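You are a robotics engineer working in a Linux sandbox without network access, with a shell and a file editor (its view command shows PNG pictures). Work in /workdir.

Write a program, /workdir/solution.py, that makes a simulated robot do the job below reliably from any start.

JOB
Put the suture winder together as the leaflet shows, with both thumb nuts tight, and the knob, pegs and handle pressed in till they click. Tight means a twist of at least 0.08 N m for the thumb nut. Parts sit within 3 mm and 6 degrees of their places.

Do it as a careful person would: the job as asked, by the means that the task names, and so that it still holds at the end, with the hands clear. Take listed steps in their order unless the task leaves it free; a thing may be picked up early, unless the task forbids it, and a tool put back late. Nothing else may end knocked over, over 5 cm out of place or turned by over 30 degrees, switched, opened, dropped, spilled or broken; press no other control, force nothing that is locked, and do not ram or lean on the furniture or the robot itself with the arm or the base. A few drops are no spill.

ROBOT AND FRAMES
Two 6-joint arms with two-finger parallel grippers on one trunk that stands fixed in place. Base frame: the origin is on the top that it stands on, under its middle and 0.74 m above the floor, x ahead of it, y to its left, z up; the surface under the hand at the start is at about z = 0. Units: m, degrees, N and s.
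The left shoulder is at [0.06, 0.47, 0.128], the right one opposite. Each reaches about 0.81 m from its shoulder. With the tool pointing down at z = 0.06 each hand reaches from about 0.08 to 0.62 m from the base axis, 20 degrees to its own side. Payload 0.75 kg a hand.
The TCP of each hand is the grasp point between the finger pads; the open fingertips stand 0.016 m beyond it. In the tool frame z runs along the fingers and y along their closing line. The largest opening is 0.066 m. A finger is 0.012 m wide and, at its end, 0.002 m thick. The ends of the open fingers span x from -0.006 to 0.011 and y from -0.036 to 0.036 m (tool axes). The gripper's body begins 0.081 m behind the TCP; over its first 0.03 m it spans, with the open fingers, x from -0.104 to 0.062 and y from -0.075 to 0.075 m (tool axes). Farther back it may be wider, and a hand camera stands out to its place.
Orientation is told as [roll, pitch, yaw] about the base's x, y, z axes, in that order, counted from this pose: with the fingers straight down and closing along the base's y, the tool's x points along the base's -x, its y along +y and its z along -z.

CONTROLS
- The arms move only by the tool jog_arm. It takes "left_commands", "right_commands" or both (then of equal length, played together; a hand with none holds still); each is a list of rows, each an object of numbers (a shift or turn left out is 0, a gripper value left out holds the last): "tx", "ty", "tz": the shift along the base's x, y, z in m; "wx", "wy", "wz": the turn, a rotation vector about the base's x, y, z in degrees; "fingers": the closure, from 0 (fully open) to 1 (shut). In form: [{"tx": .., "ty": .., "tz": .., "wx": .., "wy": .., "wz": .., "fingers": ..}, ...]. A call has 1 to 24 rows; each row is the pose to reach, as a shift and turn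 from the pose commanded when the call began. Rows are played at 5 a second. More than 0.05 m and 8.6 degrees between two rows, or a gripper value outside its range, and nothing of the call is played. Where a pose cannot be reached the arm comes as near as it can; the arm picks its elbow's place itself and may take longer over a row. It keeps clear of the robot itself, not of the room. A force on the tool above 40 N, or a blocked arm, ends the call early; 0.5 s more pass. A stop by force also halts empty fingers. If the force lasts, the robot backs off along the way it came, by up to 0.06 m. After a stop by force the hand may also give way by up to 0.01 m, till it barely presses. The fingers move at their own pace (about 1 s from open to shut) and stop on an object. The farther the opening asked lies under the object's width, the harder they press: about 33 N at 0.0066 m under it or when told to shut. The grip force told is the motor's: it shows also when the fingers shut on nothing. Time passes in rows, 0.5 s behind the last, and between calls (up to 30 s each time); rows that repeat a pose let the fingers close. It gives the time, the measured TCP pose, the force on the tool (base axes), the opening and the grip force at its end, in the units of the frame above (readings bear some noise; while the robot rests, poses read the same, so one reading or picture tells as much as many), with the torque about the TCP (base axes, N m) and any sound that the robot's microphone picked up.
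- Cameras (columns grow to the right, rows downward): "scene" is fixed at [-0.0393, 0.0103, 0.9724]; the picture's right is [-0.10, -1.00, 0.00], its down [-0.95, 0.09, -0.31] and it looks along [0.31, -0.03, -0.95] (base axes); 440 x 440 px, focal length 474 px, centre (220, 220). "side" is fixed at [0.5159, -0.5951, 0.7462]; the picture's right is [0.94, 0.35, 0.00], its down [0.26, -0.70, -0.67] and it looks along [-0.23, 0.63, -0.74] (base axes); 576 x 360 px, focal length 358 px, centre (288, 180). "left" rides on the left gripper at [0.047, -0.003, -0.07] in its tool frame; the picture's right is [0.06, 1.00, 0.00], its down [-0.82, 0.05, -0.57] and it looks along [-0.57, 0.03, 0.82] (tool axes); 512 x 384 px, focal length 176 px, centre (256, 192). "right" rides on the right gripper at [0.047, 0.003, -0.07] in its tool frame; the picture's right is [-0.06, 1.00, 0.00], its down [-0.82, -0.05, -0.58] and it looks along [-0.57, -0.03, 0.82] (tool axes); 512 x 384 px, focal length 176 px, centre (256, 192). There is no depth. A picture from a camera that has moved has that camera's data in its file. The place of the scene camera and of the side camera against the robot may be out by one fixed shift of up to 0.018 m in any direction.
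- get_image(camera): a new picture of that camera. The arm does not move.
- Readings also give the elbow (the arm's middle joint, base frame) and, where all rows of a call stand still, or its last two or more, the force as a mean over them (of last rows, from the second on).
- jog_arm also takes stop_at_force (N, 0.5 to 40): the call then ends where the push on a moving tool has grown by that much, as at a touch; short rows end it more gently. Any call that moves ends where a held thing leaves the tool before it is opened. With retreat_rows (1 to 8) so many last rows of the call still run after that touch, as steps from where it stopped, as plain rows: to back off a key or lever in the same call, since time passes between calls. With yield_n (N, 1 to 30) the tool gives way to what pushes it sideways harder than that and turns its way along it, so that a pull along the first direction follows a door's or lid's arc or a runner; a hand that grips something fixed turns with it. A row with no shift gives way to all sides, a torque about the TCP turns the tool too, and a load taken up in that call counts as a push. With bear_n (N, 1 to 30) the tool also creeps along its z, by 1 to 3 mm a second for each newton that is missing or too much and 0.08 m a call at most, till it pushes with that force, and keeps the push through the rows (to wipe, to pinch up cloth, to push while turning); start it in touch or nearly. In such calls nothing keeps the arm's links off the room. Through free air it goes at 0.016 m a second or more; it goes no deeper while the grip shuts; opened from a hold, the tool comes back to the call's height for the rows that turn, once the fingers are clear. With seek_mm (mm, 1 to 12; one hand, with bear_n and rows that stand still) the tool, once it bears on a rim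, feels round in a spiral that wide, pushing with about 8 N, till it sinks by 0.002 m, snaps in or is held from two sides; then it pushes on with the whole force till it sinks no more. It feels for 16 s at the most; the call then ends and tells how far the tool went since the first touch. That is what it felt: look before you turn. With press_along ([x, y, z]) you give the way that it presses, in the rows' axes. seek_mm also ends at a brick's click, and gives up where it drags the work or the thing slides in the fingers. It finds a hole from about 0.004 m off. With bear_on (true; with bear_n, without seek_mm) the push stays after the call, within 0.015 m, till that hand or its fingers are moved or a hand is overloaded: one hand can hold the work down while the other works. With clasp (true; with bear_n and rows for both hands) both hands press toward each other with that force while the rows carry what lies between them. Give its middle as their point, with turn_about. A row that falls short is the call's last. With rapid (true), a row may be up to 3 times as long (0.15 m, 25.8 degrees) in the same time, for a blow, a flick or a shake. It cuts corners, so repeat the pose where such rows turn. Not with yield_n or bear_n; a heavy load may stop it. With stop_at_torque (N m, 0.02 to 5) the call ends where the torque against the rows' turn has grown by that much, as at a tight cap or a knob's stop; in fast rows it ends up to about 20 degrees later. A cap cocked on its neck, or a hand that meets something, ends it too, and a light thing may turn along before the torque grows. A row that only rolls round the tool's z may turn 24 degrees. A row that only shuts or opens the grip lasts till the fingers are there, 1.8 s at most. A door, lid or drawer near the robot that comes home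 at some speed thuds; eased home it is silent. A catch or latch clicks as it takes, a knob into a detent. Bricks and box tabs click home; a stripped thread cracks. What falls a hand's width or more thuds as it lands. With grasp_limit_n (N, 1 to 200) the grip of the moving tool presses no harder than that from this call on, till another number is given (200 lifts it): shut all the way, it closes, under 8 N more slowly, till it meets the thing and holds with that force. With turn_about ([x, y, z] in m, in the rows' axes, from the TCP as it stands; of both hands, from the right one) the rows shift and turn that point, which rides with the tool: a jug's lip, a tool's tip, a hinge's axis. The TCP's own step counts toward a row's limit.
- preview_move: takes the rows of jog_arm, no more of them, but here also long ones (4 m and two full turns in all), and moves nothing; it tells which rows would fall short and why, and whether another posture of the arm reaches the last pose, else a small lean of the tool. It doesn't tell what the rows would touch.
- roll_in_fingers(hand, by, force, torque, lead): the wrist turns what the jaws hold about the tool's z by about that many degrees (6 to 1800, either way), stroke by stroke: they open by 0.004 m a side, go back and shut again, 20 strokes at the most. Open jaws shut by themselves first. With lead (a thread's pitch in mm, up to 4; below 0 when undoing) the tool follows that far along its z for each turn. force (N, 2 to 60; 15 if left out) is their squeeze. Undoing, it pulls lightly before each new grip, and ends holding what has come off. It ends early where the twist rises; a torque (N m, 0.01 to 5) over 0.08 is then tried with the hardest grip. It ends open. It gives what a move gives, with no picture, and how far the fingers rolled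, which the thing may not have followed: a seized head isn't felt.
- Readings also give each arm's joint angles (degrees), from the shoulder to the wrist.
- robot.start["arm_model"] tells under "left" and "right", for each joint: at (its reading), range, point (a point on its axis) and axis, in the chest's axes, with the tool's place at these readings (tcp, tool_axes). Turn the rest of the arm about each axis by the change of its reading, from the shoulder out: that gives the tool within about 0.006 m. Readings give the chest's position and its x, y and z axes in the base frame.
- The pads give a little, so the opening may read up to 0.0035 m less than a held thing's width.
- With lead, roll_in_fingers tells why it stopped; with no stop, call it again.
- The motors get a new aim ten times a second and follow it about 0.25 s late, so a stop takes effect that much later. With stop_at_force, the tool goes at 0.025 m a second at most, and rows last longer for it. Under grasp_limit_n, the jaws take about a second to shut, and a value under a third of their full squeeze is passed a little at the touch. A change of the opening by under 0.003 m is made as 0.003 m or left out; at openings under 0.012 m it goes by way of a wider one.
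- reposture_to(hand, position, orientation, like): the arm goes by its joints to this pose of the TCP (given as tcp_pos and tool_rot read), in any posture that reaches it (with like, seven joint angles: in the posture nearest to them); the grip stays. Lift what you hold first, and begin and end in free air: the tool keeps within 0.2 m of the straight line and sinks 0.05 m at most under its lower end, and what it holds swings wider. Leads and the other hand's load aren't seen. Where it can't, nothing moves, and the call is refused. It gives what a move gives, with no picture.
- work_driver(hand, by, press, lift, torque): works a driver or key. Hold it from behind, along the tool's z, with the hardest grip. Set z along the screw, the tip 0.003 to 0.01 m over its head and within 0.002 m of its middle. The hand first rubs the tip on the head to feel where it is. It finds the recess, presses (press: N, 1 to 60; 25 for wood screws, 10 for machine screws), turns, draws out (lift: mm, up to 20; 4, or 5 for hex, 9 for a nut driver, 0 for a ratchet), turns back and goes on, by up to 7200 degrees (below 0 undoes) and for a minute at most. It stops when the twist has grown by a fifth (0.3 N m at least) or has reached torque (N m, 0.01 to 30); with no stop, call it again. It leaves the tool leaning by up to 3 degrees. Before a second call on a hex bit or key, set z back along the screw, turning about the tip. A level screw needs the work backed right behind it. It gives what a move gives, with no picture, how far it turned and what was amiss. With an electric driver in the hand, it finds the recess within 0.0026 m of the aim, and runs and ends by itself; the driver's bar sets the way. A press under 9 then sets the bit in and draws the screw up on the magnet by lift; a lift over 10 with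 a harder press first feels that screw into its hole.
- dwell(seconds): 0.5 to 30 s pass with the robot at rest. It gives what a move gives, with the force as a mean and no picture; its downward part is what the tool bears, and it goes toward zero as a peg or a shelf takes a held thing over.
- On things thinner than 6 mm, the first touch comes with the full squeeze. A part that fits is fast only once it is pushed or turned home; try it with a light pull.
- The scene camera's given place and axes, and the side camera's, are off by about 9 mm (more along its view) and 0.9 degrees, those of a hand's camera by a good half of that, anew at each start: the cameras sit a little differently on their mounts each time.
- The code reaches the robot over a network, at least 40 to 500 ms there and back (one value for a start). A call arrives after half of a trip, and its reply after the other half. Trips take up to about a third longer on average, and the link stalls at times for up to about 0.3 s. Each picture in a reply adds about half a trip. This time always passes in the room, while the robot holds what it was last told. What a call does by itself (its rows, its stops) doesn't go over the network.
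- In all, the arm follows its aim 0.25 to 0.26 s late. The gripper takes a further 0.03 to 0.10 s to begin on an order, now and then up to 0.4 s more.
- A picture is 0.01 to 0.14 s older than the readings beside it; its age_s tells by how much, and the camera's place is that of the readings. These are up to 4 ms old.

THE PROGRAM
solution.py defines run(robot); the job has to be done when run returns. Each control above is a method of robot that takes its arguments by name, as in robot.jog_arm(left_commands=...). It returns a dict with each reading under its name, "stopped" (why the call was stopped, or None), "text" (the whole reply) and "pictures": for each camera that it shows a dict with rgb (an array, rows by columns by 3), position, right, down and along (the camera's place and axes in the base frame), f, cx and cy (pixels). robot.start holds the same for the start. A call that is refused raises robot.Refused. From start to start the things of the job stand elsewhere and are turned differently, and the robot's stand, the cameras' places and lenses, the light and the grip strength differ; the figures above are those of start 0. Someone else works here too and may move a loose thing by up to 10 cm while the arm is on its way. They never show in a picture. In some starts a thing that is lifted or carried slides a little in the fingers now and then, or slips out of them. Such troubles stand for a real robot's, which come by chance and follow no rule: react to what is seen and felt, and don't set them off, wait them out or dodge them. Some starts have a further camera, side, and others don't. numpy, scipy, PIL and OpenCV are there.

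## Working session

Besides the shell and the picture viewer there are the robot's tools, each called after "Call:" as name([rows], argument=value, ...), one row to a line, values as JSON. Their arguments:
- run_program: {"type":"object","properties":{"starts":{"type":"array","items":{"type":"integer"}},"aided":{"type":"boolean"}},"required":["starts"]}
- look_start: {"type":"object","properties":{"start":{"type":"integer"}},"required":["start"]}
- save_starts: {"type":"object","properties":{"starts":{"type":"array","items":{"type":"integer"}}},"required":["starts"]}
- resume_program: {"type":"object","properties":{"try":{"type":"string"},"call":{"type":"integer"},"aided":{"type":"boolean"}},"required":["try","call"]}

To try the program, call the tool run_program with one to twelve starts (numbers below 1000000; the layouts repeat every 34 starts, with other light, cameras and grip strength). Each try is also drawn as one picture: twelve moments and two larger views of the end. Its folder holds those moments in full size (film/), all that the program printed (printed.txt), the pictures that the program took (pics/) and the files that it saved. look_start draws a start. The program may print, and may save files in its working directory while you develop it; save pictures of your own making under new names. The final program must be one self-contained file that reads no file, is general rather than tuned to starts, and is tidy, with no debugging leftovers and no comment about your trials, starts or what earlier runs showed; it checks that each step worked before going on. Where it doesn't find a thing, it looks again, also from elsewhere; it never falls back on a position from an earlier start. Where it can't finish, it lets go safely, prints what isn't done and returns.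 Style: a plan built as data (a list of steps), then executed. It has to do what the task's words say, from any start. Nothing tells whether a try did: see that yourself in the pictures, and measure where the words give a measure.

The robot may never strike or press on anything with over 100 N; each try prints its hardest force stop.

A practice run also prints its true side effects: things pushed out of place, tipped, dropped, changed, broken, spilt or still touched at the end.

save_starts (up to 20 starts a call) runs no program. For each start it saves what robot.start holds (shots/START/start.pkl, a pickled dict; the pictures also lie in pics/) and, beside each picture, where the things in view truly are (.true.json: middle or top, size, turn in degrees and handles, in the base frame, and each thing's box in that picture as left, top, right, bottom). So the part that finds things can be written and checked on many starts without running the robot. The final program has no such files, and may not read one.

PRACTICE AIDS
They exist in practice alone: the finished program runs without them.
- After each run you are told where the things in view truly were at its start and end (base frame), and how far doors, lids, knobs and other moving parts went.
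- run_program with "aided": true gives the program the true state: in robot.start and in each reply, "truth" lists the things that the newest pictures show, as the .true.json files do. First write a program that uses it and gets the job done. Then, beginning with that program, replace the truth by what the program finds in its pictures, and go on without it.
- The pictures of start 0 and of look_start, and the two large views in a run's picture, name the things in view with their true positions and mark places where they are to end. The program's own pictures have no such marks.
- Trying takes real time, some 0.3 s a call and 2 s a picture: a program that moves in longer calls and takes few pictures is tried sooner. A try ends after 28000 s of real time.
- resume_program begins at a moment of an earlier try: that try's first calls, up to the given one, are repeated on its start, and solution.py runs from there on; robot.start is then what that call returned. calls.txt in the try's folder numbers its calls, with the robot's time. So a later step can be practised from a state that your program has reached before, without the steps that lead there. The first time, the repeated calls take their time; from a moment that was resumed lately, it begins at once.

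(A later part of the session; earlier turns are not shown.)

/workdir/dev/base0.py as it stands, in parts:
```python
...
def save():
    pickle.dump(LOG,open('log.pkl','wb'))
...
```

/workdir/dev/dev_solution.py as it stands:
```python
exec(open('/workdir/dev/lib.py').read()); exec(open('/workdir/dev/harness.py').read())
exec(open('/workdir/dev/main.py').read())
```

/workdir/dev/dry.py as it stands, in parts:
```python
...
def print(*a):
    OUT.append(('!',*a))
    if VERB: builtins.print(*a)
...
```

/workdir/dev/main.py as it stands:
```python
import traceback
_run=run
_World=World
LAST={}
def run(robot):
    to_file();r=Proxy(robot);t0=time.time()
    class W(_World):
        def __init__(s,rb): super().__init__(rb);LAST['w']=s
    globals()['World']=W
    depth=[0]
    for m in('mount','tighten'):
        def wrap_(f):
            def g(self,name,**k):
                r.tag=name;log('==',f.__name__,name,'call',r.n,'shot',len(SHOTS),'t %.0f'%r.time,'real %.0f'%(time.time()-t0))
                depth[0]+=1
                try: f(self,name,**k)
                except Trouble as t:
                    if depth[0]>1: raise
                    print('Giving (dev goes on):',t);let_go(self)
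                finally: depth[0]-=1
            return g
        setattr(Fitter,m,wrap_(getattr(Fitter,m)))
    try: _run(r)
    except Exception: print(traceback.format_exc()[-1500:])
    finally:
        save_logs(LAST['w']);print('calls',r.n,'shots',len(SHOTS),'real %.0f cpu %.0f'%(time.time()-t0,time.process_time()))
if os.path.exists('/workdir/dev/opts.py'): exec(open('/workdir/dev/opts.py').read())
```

Call:
run_program(starts=[71,72,73,74,75,76,77,78,79,80,81,82])

```text
start 71: the program ran to its end; ended at 966 s after 557 calls; force stops 0; side effects: none; picture: runs/056_start71/film.png
truly, at the start (base frame, m): winder base middle [0.345, 0.009, 0.04], turned -85.0 degrees; yellow line reel middle [0.428, 0.32, 0.055], turned -55.0 degrees; reel axle middle [0.339, 0.351, 0.022], turned -175.0 degrees; guide roller middle [0.198, -0.123, 0.01], turned 66.0 degrees; winding wheel middle [0.453, -0.228, 0.014], turned -114.0 degrees; crank wheel middle [0.497, -0.383, 0.014], turned -15.0 degrees; axle knob middle [0.336, 0.277, 0.022], turned 176.0 degrees; thumb nut middle [0.118, -0.277, 0.006], turned -16.0 degrees; thumb nut middle [0.342, -0.224, 0.006], turned 110.0 degrees; winding peg middle [0.217, -0.191, 0.038], turned -63.0 degrees; winding peg middle [0.237, -0.231, 0.038], turned -63.0 degrees; crank handle middle [0.386, -0.359, 0.008], turned -80.0 degrees; peg block middle [0.237, -0.231, 0.009], turned -63.0 degrees; spool rest middle [0.388, 0.322, 0.017], turned -94.0 degrees; leaflet middle [0.633, -0.008, 0.133], turned -89.0 degrees
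truly, at the end (base frame, m): winder base middle [0.345, 0.009, 0.04], turned -85.0 degrees; yellow line reel middle [0.363, 0.098, 0.061], turned 6.0 degrees; reel axle middle [0.362, 0.1, 0.066], turned 5.0 degrees; guide roller middle [0.28, 0.091, 0.062], turned 172.0 degrees; winding wheel middle [0.313, -0.023, 0.032], turned 96.0 degrees; crank wheel middle [0.365, -0.082, 0.032], turned -85.0 degrees; axle knob middle [0.365, 0.07, 0.066], turned 5.0 degrees; thumb nut middle [0.365, -0.082, 0.053], turned -144.0 degrees; thumb nut middle [0.313, -0.024, 0.053], turned 23.0 degrees; winding peg middle [0.31, 0.005, 0.052], turned 125.0 degrees; winding peg middle [0.316, -0.052, 0.052], turned -26.0 degrees; crank handle middle [0.367, -0.107, 0.043], turned -71.0 degrees; spool rest middle [0.389, 0.322, 0.017], turned -93.0 degrees; peg block middle [0.238, -0.233, 0.009], turned -63.0 degrees
Done: mount the reel.
Done: mount the axle.
Done: mount the knob.
Done: mount the roller.
Done: mount the winding wheel.
Done: mount the crank wheel.
Done: mount the first nut.
Done: tighten the first nut.
Done: mount the second nut.
Done: tighten the second nut.
Done: mount the handle.
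Done: mount the first peg.
Done: mount the second peg.

start 72: the program ran to its end; ended at 1009 s after 587 calls; force stops 0; side effects: none; picture: runs/056_start72/film.png
truly, at the start (base frame, m): winder base middle [0.406, -0.024, 0.04], turned -101.0 degrees; yellow line reel middle [0.433, 0.325, 0.055], turned -43.0 degrees; reel axle middle [0.341, 0.338, 0.022], turned -163.0 degrees; guide roller middle [0.211, -0.061, 0.01], turned -115.0 degrees; winding wheel middle [0.47, -0.318, 0.014], turned 48.0 degrees; crank wheel middle [0.183, -0.142, 0.014], turned 73.0 degrees; axle knob middle [0.352, 0.264, 0.022], turned -172.0 degrees; thumb nut middle [0.193, -0.279, 0.006], turned 41.0 degrees; thumb nut middle [0.143, 0.025, 0.006], turned 125.0 degrees; winding peg middle [0.316, -0.267, 0.038], turned -91.0 degrees; winding peg middle [0.315, -0.312, 0.038], turned -91.0 degrees; crank handle middle [0.247, -0.307, 0.008], turned 131.0 degrees; peg block middle [0.315, -0.312, 0.009], turned -91.0 degrees; leaflet middle [0.632, -0.015, 0.133], turned -90.0 degrees; spool rest middle [0.394, 0.32, 0.017], turned -82.0 degrees
truly, at the end (base frame, m): winder base middle [0.406, -0.024, 0.04], turned -101.0 degrees; yellow line reel middle [0.448, 0.057, 0.061], turned -11.0 degrees; reel axle middle [0.447, 0.059, 0.066], turned -11.0 degrees; guide roller middle [0.366, 0.073, 0.062], turned 55.0 degrees; winding wheel middle [0.366, -0.046, 0.032], turned -103.0 degrees; crank wheel middle [0.4, -0.116, 0.032], turned -102.0 degrees; axle knob middle [0.441, 0.03, 0.066], turned -11.0 degrees; thumb nut middle [0.366, -0.046, 0.053], turned 123.0 degrees; thumb nut middle [0.4, -0.117, 0.053], turned 48.0 degrees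; winding peg middle [0.36, -0.074, 0.052], turned -45.0 degrees; winding peg middle [0.372, -0.018, 0.052], turned -63.0 degrees; crank handle middle [0.395, -0.141, 0.043], turned -62.0 degrees; peg block middle [0.315, -0.312, 0.009], turned -91.0 degrees; spool rest middle [0.396, 0.32, 0.017], turned -82.0 degrees
Done: mount the reel.
Done: mount the axle.
Done: mount the knob.
Done: mount the roller.
Done: mount the winding wheel.
Done: mount the crank wheel.
Done: mount the first nut.
Done: tighten the first nut.
Done: mount the second nut.
Done: tighten the second nut.
Done: mount the handle.
Done: mount the first peg.
Done: mount the second peg.

start 73: the program ran to its end; ended at 1090 s after 608 calls; force stops 0; side effects: none; picture: runs/056_start73/film.png
truly, at the start (base frame, m): winder base middle [0.255, -0.032, 0.04], turned 102.0 degrees; yellow line reel middle [0.286, 0.266, 0.055], turned -33.0 degrees; reel axle middle [0.193, 0.262, 0.022], turned -153.0 degrees; guide roller middle [0.406, 0.091, 0.01], turned 26.0 degrees; winding wheel middle [0.448, -0.04, 0.014], turned -171.0 degrees; crank wheel middle [0.428, -0.44, 0.014], turned -161.0 degrees; axle knob middle [0.218, 0.192, 0.022], turned -162.0 degrees; thumb nut middle [0.157, -0.249, 0.006], turned 17.0 degrees; thumb nut middle [0.573, -0.257, 0.006], turned 37.0 degrees; winding peg middle [0.429, -0.26, 0.038], turned -70.0 degrees; winding peg middle [0.444, -0.303, 0.038], turned -70.0 degrees; crank handle middle [0.268, -0.295, 0.008], turned -64.0 degrees; spool rest middle [0.248, 0.254, 0.017], turned -72.0 degrees; peg block middle [0.444, -0.303, 0.009], turned -70.0 degrees; leaflet middle [0.632, -0.015, 0.133], turned -90.0 degrees
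truly, at the end (base frame, m): winder base middle [0.255, -0.032, 0.04], turned 102.0 degrees; yellow line reel middle [0.251, -0.123, 0.061], turned -168.0 degrees; reel axle middle [0.25, -0.125, 0.066], turned -168.0 degrees; guide roller middle [0.331, -0.105, 0.062], turned 88.0 degrees; winding wheel middle [0.283, 0.004, 0.032], turned -79.0 degrees; crank wheel middle [0.224, 0.055, 0.032], turned 102.0 degrees; axle knob middle [0.244, -0.096, 0.066], turned -168.0 degrees; thumb nut middle [0.283, 0.005, 0.053], turned 115.0 degrees; thumb nut middle [0.224, 0.055, 0.053], turned 83.0 degrees; winding peg middle [0.288, -0.024, 0.052], turned -80.0 degrees; crank handle middle [0.219, 0.08, 0.043], turned 136.0 degrees; spool rest middle [0.25, 0.254, 0.017], turned -71.0 degrees; peg block middle [0.445, -0.302, 0.009], turned -70.0 degrees
Done: mount the reel.
Done: mount the axle.
Done: mount the knob.
Done: mount the roller.
Done: mount the winding wheel.
Mishap with the crank wheel: the crank wheel slipped out of the right hand.
Done: mount the crank wheel.
Done: mount the first nut.
Done: tighten the first nut.
Done: mount the second nut.
Done: tighten the second nut.
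Done: mount the handle.
Done: mount the first peg.
Done: mount the second peg.

start 74: the program ran to its end; ended at 1024 s after 570 calls; force stops 0; side effects: none; picture: runs/056_start74/film.png
truly, at the start (base frame, m): winder base middle [0.35, -0.018, 0.04], turned -73.0 degrees; yellow line reel middle [0.399, 0.28, 0.055], turned -66.0 degrees; reel axle middle [0.319, 0.328, 0.022], turned 174.0 degrees; guide roller middle [0.18, 0.187, 0.01], turned 55.0 degrees; winding wheel middle [0.104, -0.022, 0.014], turned -177.0 degrees; crank wheel middle [0.07, -0.235, 0.014], turned -145.0 degrees; axle knob middle [0.301, 0.255, 0.022], turned 165.0 degrees; thumb nut middle [0.517, -0.293, 0.006], turned -159.0 degrees; thumb nut middle [0.461, -0.466, 0.006], turned 48.0 degrees; winding peg middle [0.363, -0.246, 0.038], turned -98.0 degrees; winding peg middle [0.356, -0.291, 0.038], turned -98.0 degrees; crank handle middle [0.204, -0.278, 0.008], turned 142.0 degrees; spool rest middle [0.361, 0.29, 0.017], turned -105.0 degrees; peg block middle [0.356, -0.291, 0.009], turned -98.0 degrees; leaflet middle [0.611, -0.029, 0.133], turned -90.0 degrees
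truly, at the end (base frame, m): winder base middle [0.35, -0.018, 0.04], turned -73.0 degrees; yellow line reel middle [0.349, 0.073, 0.061], turned 17.0 degrees; reel axle middle [0.348, 0.075, 0.066], turned 17.0 degrees; guide roller middle [0.269, 0.049, 0.062], turned 120.0 degrees; winding wheel middle [0.325, -0.057, 0.032], turned 105.0 degrees; crank wheel middle [0.387, -0.104, 0.032], turned -73.0 degrees; axle knob middle [0.356, 0.047, 0.066], turned 17.0 degrees; thumb nut middle [0.387, -0.103, 0.053], turned -108.0 degrees; thumb nut middle [0.325, -0.057, 0.053], turned 156.0 degrees; winding peg middle [0.332, -0.084, 0.052], turned -16.0 degrees; winding peg middle [0.317, -0.028, 0.052], turned -37.0 degrees; crank handle middle [0.394, -0.128, 0.043], turned -56.0 degrees; peg block middle [0.356, -0.293, 0.009], turned -98.0 degrees; spool rest middle [0.361, 0.291, 0.017], turned -104.0 degrees
Done: mount the reel.
Done: mount the axle.
Done: mount the knob.
Done: mount the roller.
Done: mount the winding wheel.
Done: mount the crank wheel.
Done: mount the first nut.
Done: tighten the first nut.
Done: mount the second nut.
Done: tighten the second nut.
Done: mount the handle.
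Done: mount the first peg.
Done: mount the second peg.

start 75: the program ran to its end; ended at 1175 s after 626 calls; force stops 0; side effects: none; picture: runs/056_start75/film.png
truly, at the start (base frame, m): winder base middle [0.233, 0.009, 0.04], turned 169.0 degrees; yellow line reel middle [0.291, 0.284, 0.055], turned -31.0 degrees; reel axle middle [0.198, 0.277, 0.022], turned -151.0 degrees; guide roller middle [0.424, -0.024, 0.01], turned -88.0 degrees; winding wheel middle [0.564, -0.346, 0.014], turned 60.0 degrees; crank wheel middle [0.385, -0.425, 0.014], turned 135.0 degrees; axle knob middle [0.225, 0.207, 0.022], turned -160.0 degrees; thumb nut middle [0.275, -0.21, 0.006], turned 160.0 degrees; thumb nut middle [0.287, -0.159, 0.006], turned -104.0 degrees; winding peg middle [0.369, -0.172, 0.038], turned -79.0 degrees; winding peg middle [0.377, -0.216, 0.038], turned -79.0 degrees; crank handle middle [0.207, -0.279, 0.008], turned -136.0 degrees; peg block middle [0.377, -0.216, 0.009], turned -79.0 degrees; spool rest middle [0.254, 0.27, 0.017], turned -70.0 degrees; leaflet middle [0.611, -0.026, 0.133], turned -95.0 degrees
truly, at the end (base frame, m): winder base middle [0.233, 0.009, 0.04], turned 169.0 degrees; yellow line reel middle [0.313, -0.032, 0.061], turned -7.0 degrees; reel axle middle [0.317, -0.033, 0.066], turned -101.0 degrees; guide roller middle [0.331, 0.049, 0.062], turned -104.0 degrees; winding wheel middle [0.21, 0.049, 0.032], turned -11.0 degrees; crank wheel middle [0.141, 0.015, 0.032], turned 168.0 degrees; axle knob middle [0.288, -0.027, 0.066], turned -101.0 degrees; thumb nut middle [0.14, 0.015, 0.053], turned 64.0 degrees; thumb nut middle [0.21, 0.049, 0.053], turned -172.0 degrees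; winding peg middle [0.238, 0.044, 0.052], turned 160.0 degrees; winding peg middle [0.181, 0.054, 0.052], turned 0.0 degrees; crank handle middle [0.116, 0.02, 0.043], turned -2.0 degrees; spool rest middle [0.254, 0.271, 0.017], turned -69.0 degrees; peg block middle [0.375, -0.218, 0.009], turned -79.0 degrees
Done: mount the reel.
Mishap with the axle: the base isn't where it was seen.
Mishap with the axle: the base isn't where it was seen.
Done: mount the axle.
Done: mount the knob.
Done: mount the roller.
Done: mount the winding wheel.
Done: mount the crank wheel.
Done: mount the first nut.
Done: tighten the first nut.
Done: mount the second nut.
Done: tighten the second nut.
Done: mount the handle.
Done: mount the first peg.
Done: mount the second peg.

start 76: the program ran to its end; ended at 933 s after 553 calls; force stops 1, the hardest at 40 N; side effects: none; picture: runs/056_start76/film.png
truly, at the start (base frame, m): winder base middle [0.366, -0.032, 0.04], turned -89.0 degrees; yellow line reel middle [0.387, 0.235, 0.055], turned -62.0 degrees; reel axle middle [0.304, 0.278, 0.022], turned 178.0 degrees; guide roller middle [0.494, -0.061, 0.01], turned -45.0 degrees; winding wheel middle [0.441, -0.246, 0.014], turned -90.0 degrees; crank wheel middle [0.335, -0.284, 0.014], turned -68.0 degrees; axle knob middle [0.291, 0.204, 0.022], turned 169.0 degrees; thumb nut middle [0.148, -0.068, 0.006], turned -96.0 degrees; thumb nut middle [0.224, -0.106, 0.006], turned 72.0 degrees; winding peg middle [0.235, -0.216, 0.038], turned -102.0 degrees; winding peg middle [0.226, -0.26, 0.038], turned -102.0 degrees; crank handle middle [0.556, -0.414, 0.008], turned -30.0 degrees; peg block middle [0.226, -0.26, 0.009], turned -102.0 degrees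; spool rest middle [0.348, 0.243, 0.017], turned -101.0 degrees; leaflet middle [0.633, -0.068, 0.133], turned -91.0 degrees
truly, at the end (base frame, m): winder base middle [0.366, -0.032, 0.04], turned -89.0 degrees; yellow line reel middle [0.391, 0.055, 0.061], turned 1.0 degrees; reel axle middle [0.39, 0.057, 0.066], turned 1.0 degrees; guide roller middle [0.307, 0.055, 0.062], turned -33.0 degrees; winding wheel middle [0.332, -0.062, 0.032], turned -89.0 degrees; crank wheel middle [0.379, -0.124, 0.032], turned -89.0 degrees; axle knob middle [0.39, 0.027, 0.066], turned -180.0 degrees; thumb nut middle [0.379, -0.125, 0.053], turned -71.0 degrees; thumb nut middle [0.332, -0.063, 0.053], turned 110.0 degrees; winding peg middle [0.332, -0.091, 0.052], turned -60.0 degrees; winding peg middle [0.331, -0.033, 0.052], turned -55.0 degrees; crank handle middle [0.38, -0.149, 0.043], turned -47.0 degrees; peg block middle [0.225, -0.261, 0.009], turned -102.0 degrees; spool rest middle [0.348, 0.243, 0.017], turned -101.0 degrees
Done: mount the reel.
Done: mount the axle.
Done: mount the knob.
Done: mount the roller.
Done: mount the winding wheel.
Done: mount the crank wheel.
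Done: mount the first nut.
Done: tighten the first nut.
Done: mount the second nut.
Done: tighten the second nut.
Mishap with the handle: the handle isn't where it was seen.
Done: mount the handle.
Done: mount the first peg.
Done: mount the second peg.

start 77: the program ran to its end; ended at 925 s after 572 calls; force stops 0; side effects: none; picture: runs/056_start77/film.png
truly, at the start (base frame, m): winder base middle [0.31, 0.021, 0.04], turned -11.0 degrees; yellow line reel middle [0.431, 0.291, 0.055], turned -73.0 degrees; reel axle middle [0.356, 0.348, 0.022], turned 167.0 degrees; guide roller middle [0.112, 0.085, 0.01], turned 49.0 degrees; winding wheel middle [0.396, -0.191, 0.014], turned 148.0 degrees; crank wheel middle [0.398, -0.405, 0.014], turned 94.0 degrees; axle knob middle [0.33, 0.278, 0.022], turned 158.0 degrees; thumb nut middle [0.193, -0.17, 0.006], turned -1.0 degrees; thumb nut middle [0.287, -0.131, 0.006], turned 35.0 degrees; winding peg middle [0.267, -0.23, 0.038], turned -105.0 degrees; winding peg middle [0.255, -0.274, 0.038], turned -105.0 degrees; crank handle middle [0.032, -0.163, 0.008], turned 119.0 degrees; spool rest middle [0.394, 0.306, 0.017], turned -112.0 degrees; peg block middle [0.255, -0.274, 0.009], turned -105.0 degrees; leaflet middle [0.629, -0.021, 0.133], turned -89.0 degrees
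truly, at the end (base frame, m): winder base middle [0.31, 0.021, 0.04], turned -11.0 degrees; yellow line reel middle [0.229, 0.062, 0.061], turned -101.0 degrees; reel axle middle [0.227, 0.064, 0.066], turned -101.0 degrees; guide roller middle [0.213, -0.019, 0.062], turned -102.0 degrees; winding wheel middle [0.333, -0.019, 0.032], turned -11.0 degrees; crank wheel middle [0.403, 0.015, 0.032], turned -11.0 degrees; axle knob middle [0.256, 0.058, 0.066], turned -101.0 degrees; thumb nut middle [0.403, 0.015, 0.053], turned 105.0 degrees; thumb nut middle [0.333, -0.019, 0.053], turned 51.0 degrees; winding peg middle [0.305, -0.014, 0.053], turned 8.0 degrees; winding peg middle [0.361, -0.024, 0.053], turned 150.0 degrees; crank handle middle [0.428, 0.01, 0.043], turned -53.0 degrees; spool rest middle [0.395, 0.306, 0.017], turned -111.0 degrees; peg block middle [0.254, -0.273, 0.009], turned -106.0 degrees
Done: mount the reel.
Done: mount the axle.
Done: mount the knob.
Done: mount the roller.
Done: mount the winding wheel.
Done: mount the crank wheel.
Done: mount the first nut.
Done: tighten the first nut.
Done: mount the second nut.
Done: tighten the second nut.
Done: mount the handle.
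Done: mount the first peg.
Done: mount the second peg.

start 78: the program ran to its end; ended at 1211 s after 633 calls; force stops 0; side effects: none; picture: runs/056_start78/film.png
truly, at the start (base frame, m): winder base middle [0.274, 0.014, 0.04], turned -77.0 degrees; yellow line reel middle [0.0, -0.22, 0.055], turned 123.0 degrees; reel axle middle [0.086, -0.255, 0.022], turned 3.0 degrees; guide roller middle [0.286, -0.249, 0.01], turned -129.0 degrees; winding wheel middle [-0.022, 0.322, 0.014], turned 101.0 degrees; crank wheel middle [0.148, 0.313, 0.014], turned -32.0 degrees; axle knob middle [0.093, -0.181, 0.022], turned -6.0 degrees; thumb nut middle [-0.01, 0.191, 0.006], turned -175.0 degrees; thumb nut middle [-0.246, 0.353, 0.006], turned 87.0 degrees; winding peg middle [0.118, 0.13, 0.038], turned 101.0 degrees; winding peg middle [0.11, 0.174, 0.038], turned 101.0 degrees; crank handle middle [0.007, 0.124, 0.008], turned 4.0 degrees; peg block middle [0.11, 0.174, 0.009], turned 101.0 degrees; spool rest middle [0.039, -0.224, 0.017], turned 84.0 degrees
truly, at the end (base frame, m): winder base middle [0.274, 0.014, 0.04], turned -77.0 degrees; yellow line reel middle [0.28, 0.103, 0.061], turned 13.0 degrees; reel axle middle [0.279, 0.105, 0.066], turned -167.0 degrees; guide roller middle [0.198, 0.086, 0.062], turned 54.0 degrees; winding wheel middle [0.247, -0.024, 0.032], turned 100.0 degrees; crank wheel middle [0.307, -0.073, 0.032], turned -77.0 degrees; axle knob middle [0.286, 0.076, 0.066], turned 13.0 degrees; thumb nut middle [0.247, -0.024, 0.053], turned 5.0 degrees; thumb nut middle [0.306, -0.074, 0.053], turned -105.0 degrees; winding peg middle [0.242, 0.005, 0.052], turned 97.0 degrees; winding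 peg middle [0.252, -0.052, 0.052], turned 74.0 degrees; crank handle middle [0.312, -0.098, 0.043], turned -32.0 degrees
Done: mount the reel.
Done: mount the axle.
Done: mount the knob.
Done: mount the roller.
Done: mount the winding wheel.
Done: mount the crank wheel.
Done: mount the first nut.
Done: tighten the first nut.
Done: mount the second nut.
Done: tighten the second nut.
Done: mount the handle.
Done: mount the first peg.
Done: mount the second peg.

start 79: the program ran to its end; ended at 979 s after 589 calls; force stops 0; side effects: none; picture: runs/056_start79/film.png
truly, at the start (base frame, m): winder base middle [0.268, 0.051, 0.04], turned 9.0 degrees; yellow line reel middle [0.393, 0.301, 0.055], turned -36.0 degrees; reel axle middle [0.3, 0.302, 0.022], turned -156.0 degrees; guide roller middle [0.286, -0.143, 0.01], turned 89.0 degrees; winding wheel middle [0.463, -0.262, 0.014], turned -63.0 degrees; crank wheel middle [0.208, -0.356, 0.014], turned -108.0 degrees; axle knob middle [0.321, 0.231, 0.022], turned -165.0 degrees; thumb nut middle [0.354, -0.157, 0.006], turned 78.0 degrees; thumb nut middle [0.157, -0.193, 0.006], turned 37.0 degrees; winding peg middle [0.318, -0.298, 0.038], turned -87.0 degrees; winding peg middle [0.32, -0.343, 0.038], turned -87.0 degrees; crank handle middle [0.437, -0.096, 0.008], turned 51.0 degrees; peg block middle [0.32, -0.343, 0.009], turned -87.0 degrees; spool rest middle [0.355, 0.291, 0.017], turned -75.0 degrees; leaflet middle [0.632, -0.015, 0.133], turned -90.0 degrees
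truly, at the end (base frame, m): winder base middle [0.268, 0.051, 0.04], turned 9.0 degrees; yellow line reel middle [0.178, 0.061, 0.061], turned -81.0 degrees; reel axle middle [0.176, 0.062, 0.066], turned -81.0 degrees; guide roller middle [0.19, -0.02, 0.062], turned 123.0 degrees; winding wheel middle [0.303, 0.022, 0.032], turned -172.0 degrees; crank wheel middle [0.357, 0.078, 0.032], turned 13.0 degrees; axle knob middle [0.205, 0.066, 0.066], turned -81.0 degrees; thumb nut middle [0.303, 0.022, 0.053], turned -82.0 degrees; thumb nut middle [0.357, 0.078, 0.053], turned 128.0 degrees; winding peg middle [0.331, 0.025, 0.052], turned -3.0 degrees; winding peg middle [0.274, 0.018, 0.052], turned 9.0 degrees; crank handle middle [0.381, 0.084, 0.043], turned 56.0 degrees; peg block middle [0.32, -0.342, 0.009], turned -87.0 degrees; spool rest middle [0.356, 0.291, 0.017], turned -75.0 degrees
Done: mount the reel.
Done: mount the axle.
Done: mount the knob.
Done: mount the roller.
Mishap with the winding wheel: the winding wheel isn't where it was seen.
Done: mount the winding wheel.
Done: mount the crank wheel.
Done: mount the first nut.
Done: tighten the first nut.
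Done: mount the second nut.
Done: tighten the second nut.
Done: mount the handle.
Done: mount the first peg.
Done: mount the second peg.

start 80: the program ran to its end; ended at 1516 s after 694 calls; force stops 0; side effects: none; picture: runs/056_start80/film.png
truly, at the start (base frame, m): winder base middle [0.422, 0.057, 0.04], turned 90.0 degrees; yellow line reel middle [0.444, 0.34, 0.055], turned -61.0 degrees; reel axle middle [0.36, 0.381, 0.022], turned 179.0 degrees; guide roller middle [0.195, 0.094, 0.01], turned -179.0 degrees; winding wheel middle [0.455, -0.18, 0.014], turned 104.0 degrees; crank wheel middle [0.5, -0.339, 0.014], turned 76.0 degrees; axle knob middle [0.348, 0.307, 0.022], turned 170.0 degrees; thumb nut middle [0.111, -0.16, 0.006], turned -12.0 degrees; thumb nut middle [0.218, -0.157, 0.006], turned 162.0 degrees; winding peg middle [0.329, -0.144, 0.038], turned -89.0 degrees; winding peg middle [0.329, -0.189, 0.038], turned -89.0 degrees; crank handle middle [0.273, 0.002, 0.008], turned -26.0 degrees; peg block middle [0.329, -0.189, 0.009], turned -89.0 degrees; spool rest middle [0.404, 0.347, 0.017], turned -100.0 degrees; leaflet middle [0.63, 0.036, 0.133], turned -89.0 degrees
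truly, at the end (base frame, m): winder base middle [0.422, 0.057, 0.04], turned 90.0 degrees; yellow line reel middle [0.397, -0.029, 0.061], turned 0.0 degrees; reel axle middle [0.396, -0.031, 0.066], turned 0.0 degrees; guide roller middle [0.48, -0.032, 0.062], turned 148.0 degrees; winding wheel middle [0.457, 0.086, 0.032], turned -87.0 degrees; crank wheel middle [0.411, 0.149, 0.032], turned 90.0 degrees; axle knob middle [0.396, -0.002, 0.066], turned 180.0 degrees; thumb nut middle [0.411, 0.149, 0.053], turned -81.0 degrees; thumb nut middle [0.457, 0.086, 0.053], turned 162.0 degrees; winding peg middle [0.459, 0.057, 0.053], turned -49.0 degrees; winding peg middle [0.455, 0.115, 0.052], turned -137.0 degrees; crank handle middle [0.411, 0.174, 0.043], turned 75.0 degrees; spool rest middle [0.406, 0.347, 0.017], turned -100.0 degrees; peg block middle [0.329, -0.19, 0.009], turned -89.0 degrees
Done: mount the reel.
Done: mount the axle.
Done: mount the knob.
Done: mount the roller.
Done: mount the winding wheel.
Done: mount the crank wheel.
Done: mount the first nut.
Done: tighten the first nut.
Done: mount the second nut.
Done: tighten the second nut.
Done: mount the handle.
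Done: mount the first peg.
Done: mount the second peg.

start 81: the program ran to its end; ended at 1012 s after 569 calls; force stops 0; side effects: none; picture: runs/056_start81/film.png
truly, at the start (base frame, m): winder base middle [0.401, -0.034, 0.04], turned -95.0 degrees; yellow line reel middle [0.284, 0.228, 0.055], turned -68.0 degrees; reel axle middle [0.206, 0.279, 0.022], turned 172.0 degrees; guide roller middle [0.202, -0.005, 0.01], turned 128.0 degrees; winding wheel middle [0.501, -0.289, 0.014], turned -165.0 degrees; crank wheel middle [0.507, -0.448, 0.014], turned 87.0 degrees; axle knob middle [0.185, 0.207, 0.022], turned 163.0 degrees; thumb nut middle [0.107, -0.248, 0.006], turned 133.0 degrees; thumb nut middle [0.423, -0.324, 0.006], turned -100.0 degrees; winding peg middle [0.317, -0.247, 0.038], turned -86.0 degrees; winding peg middle [0.32, -0.292, 0.038], turned -86.0 degrees; crank handle middle [0.237, -0.143, 0.008], turned 66.0 degrees; peg block middle [0.32, -0.292, 0.009], turned -86.0 degrees; spool rest middle [0.246, 0.24, 0.017], turned -107.0 degrees; leaflet middle [0.625, -0.003, 0.133], turned -89.0 degrees
truly, at the end (base frame, m): winder base middle [0.401, -0.034, 0.04], turned -95.0 degrees; yellow line reel middle [0.435, 0.05, 0.061], turned -5.0 degrees; reel axle middle [0.434, 0.052, 0.066], turned -5.0 degrees; guide roller middle [0.352, 0.058, 0.062], turned 123.0 degrees; winding wheel middle [0.363, -0.06, 0.032], turned 82.0 degrees; crank wheel middle [0.404, -0.127, 0.032], turned -94.0 degrees; axle knob middle [0.432, 0.022, 0.066], turned 175.0 degrees; thumb nut middle [0.404, -0.127, 0.053], turned -169.0 degrees; thumb nut middle [0.363, -0.061, 0.053], turned 19.0 degrees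; winding peg middle [0.36, -0.088, 0.053], turned -49.0 degrees; winding peg middle [0.368, -0.031, 0.052], turned -76.0 degrees; crank handle middle [0.402, -0.152, 0.043], turned -87.0 degrees; peg block middle [0.318, -0.292, 0.009], turned -87.0 degrees; spool rest middle [0.25, 0.239, 0.017], turned -106.0 degrees
Done: mount the reel.
Done: mount the axle.
Mishap with the knob: the fingers didn't shut squarely on the knob.
Done: mount the knob.
Done: mount the roller.
Done: mount the winding wheel.
Done: mount the crank wheel.
Done: mount the first nut.
Done: tighten the first nut.
Done: mount the second nut.
Done: tighten the second nut.
Done: mount the handle.
Done: mount the first peg.
Done: mount the second peg.

start 82: the program ran to its end; ended at 1009 s after 595 calls; force stops 0; side effects: none; picture: runs/056_start82/film.png
truly, at the start (base frame, m): winder base middle [0.283, -0.052, 0.04], turned 7.0 degrees; yellow line reel middle [0.419, 0.21, 0.055], turned -75.0 degrees; reel axle middle [0.348, 0.27, 0.022], turned 165.0 degrees; guide roller middle [0.396, 0.369, 0.01], turned 175.0 degrees; winding wheel middle [0.426, -0.246, 0.014], turned -106.0 degrees; crank wheel middle [0.129, -0.267, 0.014], turned 12.0 degrees; axle knob middle [0.318, 0.202, 0.022], turned 156.0 degrees; thumb nut middle [0.226, -0.256, 0.006], turned -100.0 degrees; thumb nut middle [0.315, -0.191, 0.006], turned -142.0 degrees; winding peg middle [0.313, -0.258, 0.038], turned -90.0 degrees; winding peg middle [0.312, -0.303, 0.038], turned -90.0 degrees; crank handle middle [0.19, -0.386, 0.008], turned -75.0 degrees; spool rest middle [0.383, 0.227, 0.017], turned -114.0 degrees; leaflet middle [0.62, -0.018, 0.133], turned -90.0 degrees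; peg block middle [0.312, -0.303, 0.009], turned -90.0 degrees
truly, at the end (base frame, m): winder base middle [0.283, -0.052, 0.04], turned 7.0 degrees; yellow line reel middle [0.193, -0.039, 0.061], turned -83.0 degrees; reel axle middle [0.191, -0.038, 0.066], turned 97.0 degrees; guide roller middle [0.203, -0.121, 0.062], turned -80.0 degrees; winding wheel middle [0.317, -0.083, 0.032], turned 4.0 degrees; crank wheel middle [0.374, -0.03, 0.032], turned 9.0 degrees; axle knob middle [0.221, -0.035, 0.066], turned -83.0 degrees; thumb nut middle [0.317, -0.083, 0.053], turned 161.0 degrees; thumb nut middle [0.374, -0.03, 0.053], turned 0.0 degrees; winding peg middle [0.346, -0.081, 0.052], turned -132.0 degrees; winding peg middle [0.288, -0.086, 0.053], turned -175.0 degrees; crank handle middle [0.399, -0.026, 0.043], turned -72.0 degrees; peg block middle [0.311, -0.304, 0.009], turned -90.0 degrees; spool rest middle [0.383, 0.227, 0.017], turned -114.0 degrees
Done: mount the reel.
Done: mount the axle.
Done: mount the knob.
Done: mount the roller.
Done: mount the winding wheel.
Done: mount the crank wheel.
Done: mount the first nut.
Done: tighten the first nut.
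Done: mount the second nut.
Done: tighten the second nut.
Done: mount the handle.
Done: mount the first peg.
Done: mount the second peg.
```

View /workdir/runs/056_start73/film.png

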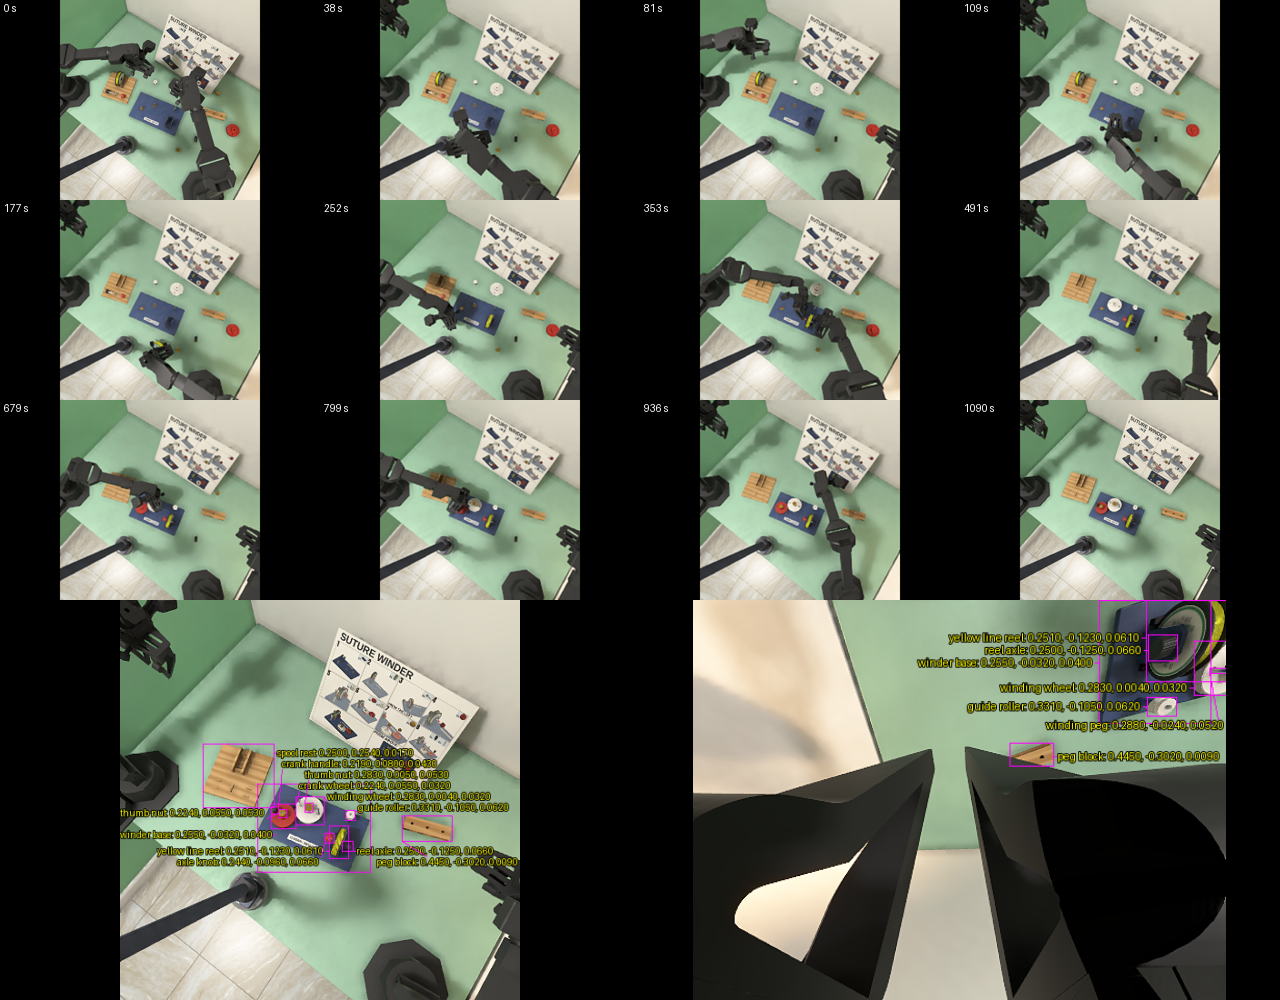

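View /workdir/runs/056_start75/film.png

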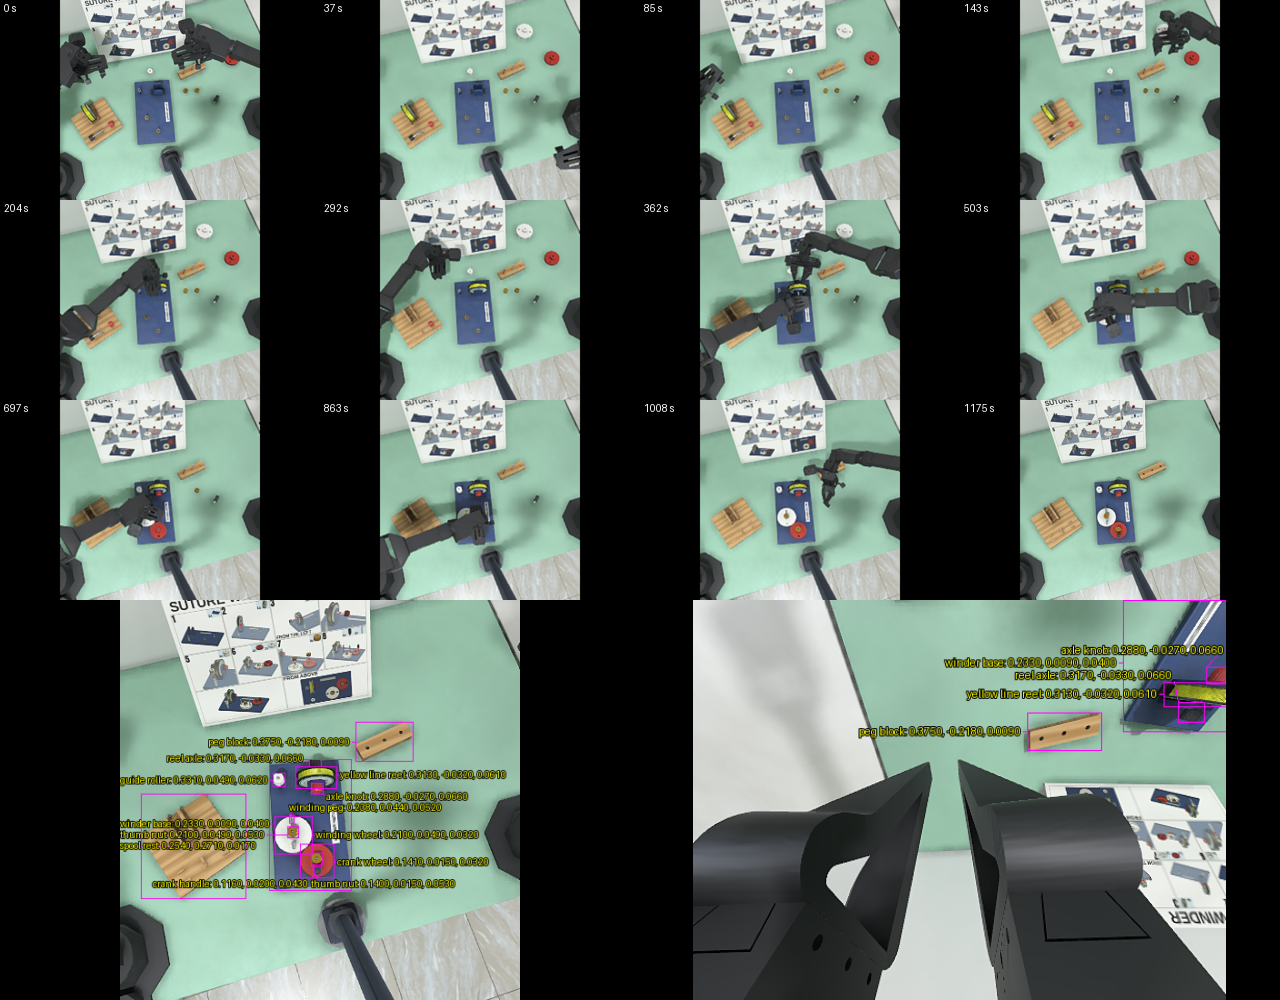

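```bash
cd /workdir; ls runs/056_start73 runs/056_start73/film; ls runs/056_start73/pics | tail -4; ls runs/056_start75/pics | wc -l
```

```text
runs/056_start73:
calls.txt
film
film.png
pics
printed.txt
solution.py

runs/056_start73/film:
00_0s.png
01_38s.png
02_81s.png
03_109s.png
04_177s.png
05_252s.png
06_353s.png
07_491s.png
08_679s.png
09_799s.png
10_936s.png
11_1090s.png
657_right.json
657_right.png
661_right.json
661_right.png
262
```

```bash
cd /workdir; ls runs/056_start75/pics | grep png | tr '\n' ' ' | cut -c1-2200; echo; python3 - <<'EOF'
from PIL import Image
import glob
a=sorted(glob.glob('runs/056_start73/pics/*.png'))[-2:]
b=sorted(glob.glob('runs/056_start75/pics/*.png'))
b=[b[k] for k in (-2,-7,-14,-22)]
ims=[Image.open(p) for p in a+b];print(a+b)
W=Image.new('RGB',(512*3,384*2))
for k,i in enumerate(ims): W.paste(i,(512*(k%3),384*(k//3)))
W.save('tmp/a.png')
EOF
```

```text
000_left.png 000_right.png 000_scene.png 000_side.png 006_left.png 009_left.png 011_left.png 015_left.png 018_left.png 022_right.png 024_right.png 027_right.png 031_right.png 033_right.png 037_left.png 040_left.png 044_left.png 049_left.png 055_right.png 057_right.png 061_right.png 067_right.png 071_right.png 074_right.png 077_left.png 081_left.png 083_left.png 088_left.png 092_left.png 094_left.png 113_left.png 115_left.png 119_left.png 121_left.png 125_left.png 129_left.png 132_left.png 137_left.png 144_left.png 147_left.png 152_left.png 154_left.png 158_left.png 162_left.png 164_left.png 187_left.png 189_left.png 191_left.png 193_left.png 199_left.png 203_right.png 205_right.png 209_left.png 211_left.png 219_left.png 223_left.png 234_left.png 239_right.png 242_left.png 244_left.png 249_left.png 251_left.png 253_left.png 263_left.png 267_left.png 272_left.png 275_right.png 277_right.png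 280_right.png 282_right.png 288_right.png 292_right.png 294_right.png 304_right.png 308_right.png 310_right.png 314_right.png 316_right.png 320_right.png 323_right.png 325_right.png 340_right.png 344_right.png 346_right.png 348_right.png 350_right.png 355_right.png 357_right.png 359_right.png 373_right.png 377_left.png 380_left.png 450_right.png 452_right.png 454_right.png 458_right.png 460_right.png 462_right.png 470_right.png 474_left.png 476_left.png 570_left.png 572_left.png 575_right.png 577_right.png 579_right.png 583_right.png 587_right.png 589_right.png 602_right.png 605_right.png 609_left.png 612_left.png 616_right.png 618_right.png 620_right.png 624_right.png 627_right.png 629_right.png 639_right.png 643_right.png 647_left.png 651_left.png 654_right.png 656_right.png 658_right.png 662_right.png 665_right.png 667_right.png 677_right.png 680_right.png 

['runs/056_start73/pics/657_right.png', 'runs/056_start73/pics/661_right.png', 'runs/056_start75/pics/677_right.png', 'runs/056_start75/pics/656_right.png', 'runs/056_start75/pics/627_right.png', 'runs/056_start75/pics/602_right.png']
```

View /workdir/tmp/a.png

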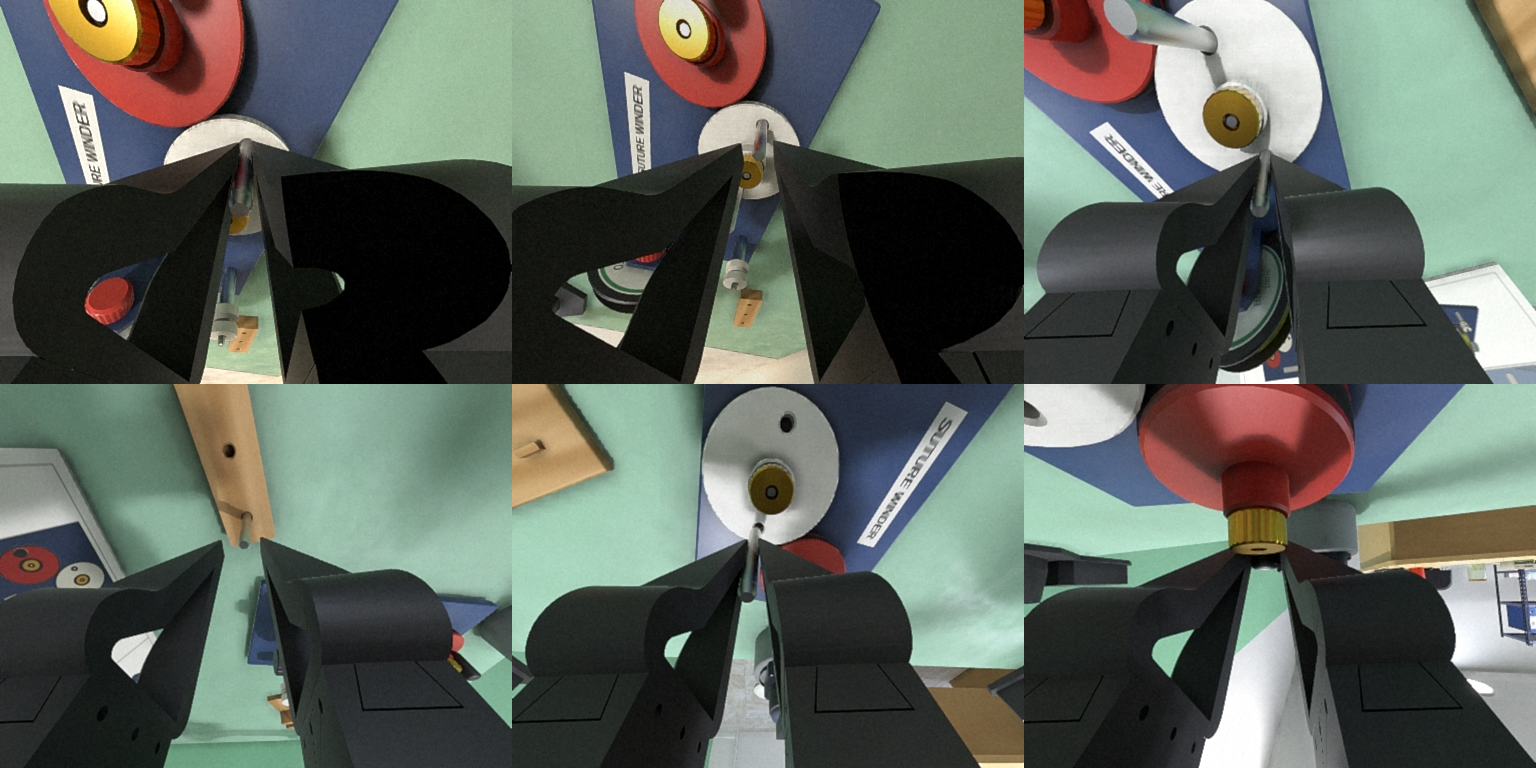

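```bash
cd /workdir; cp dev/dev_solution.py solution.py; cat dev/faults.txt
```

```text
{}
```

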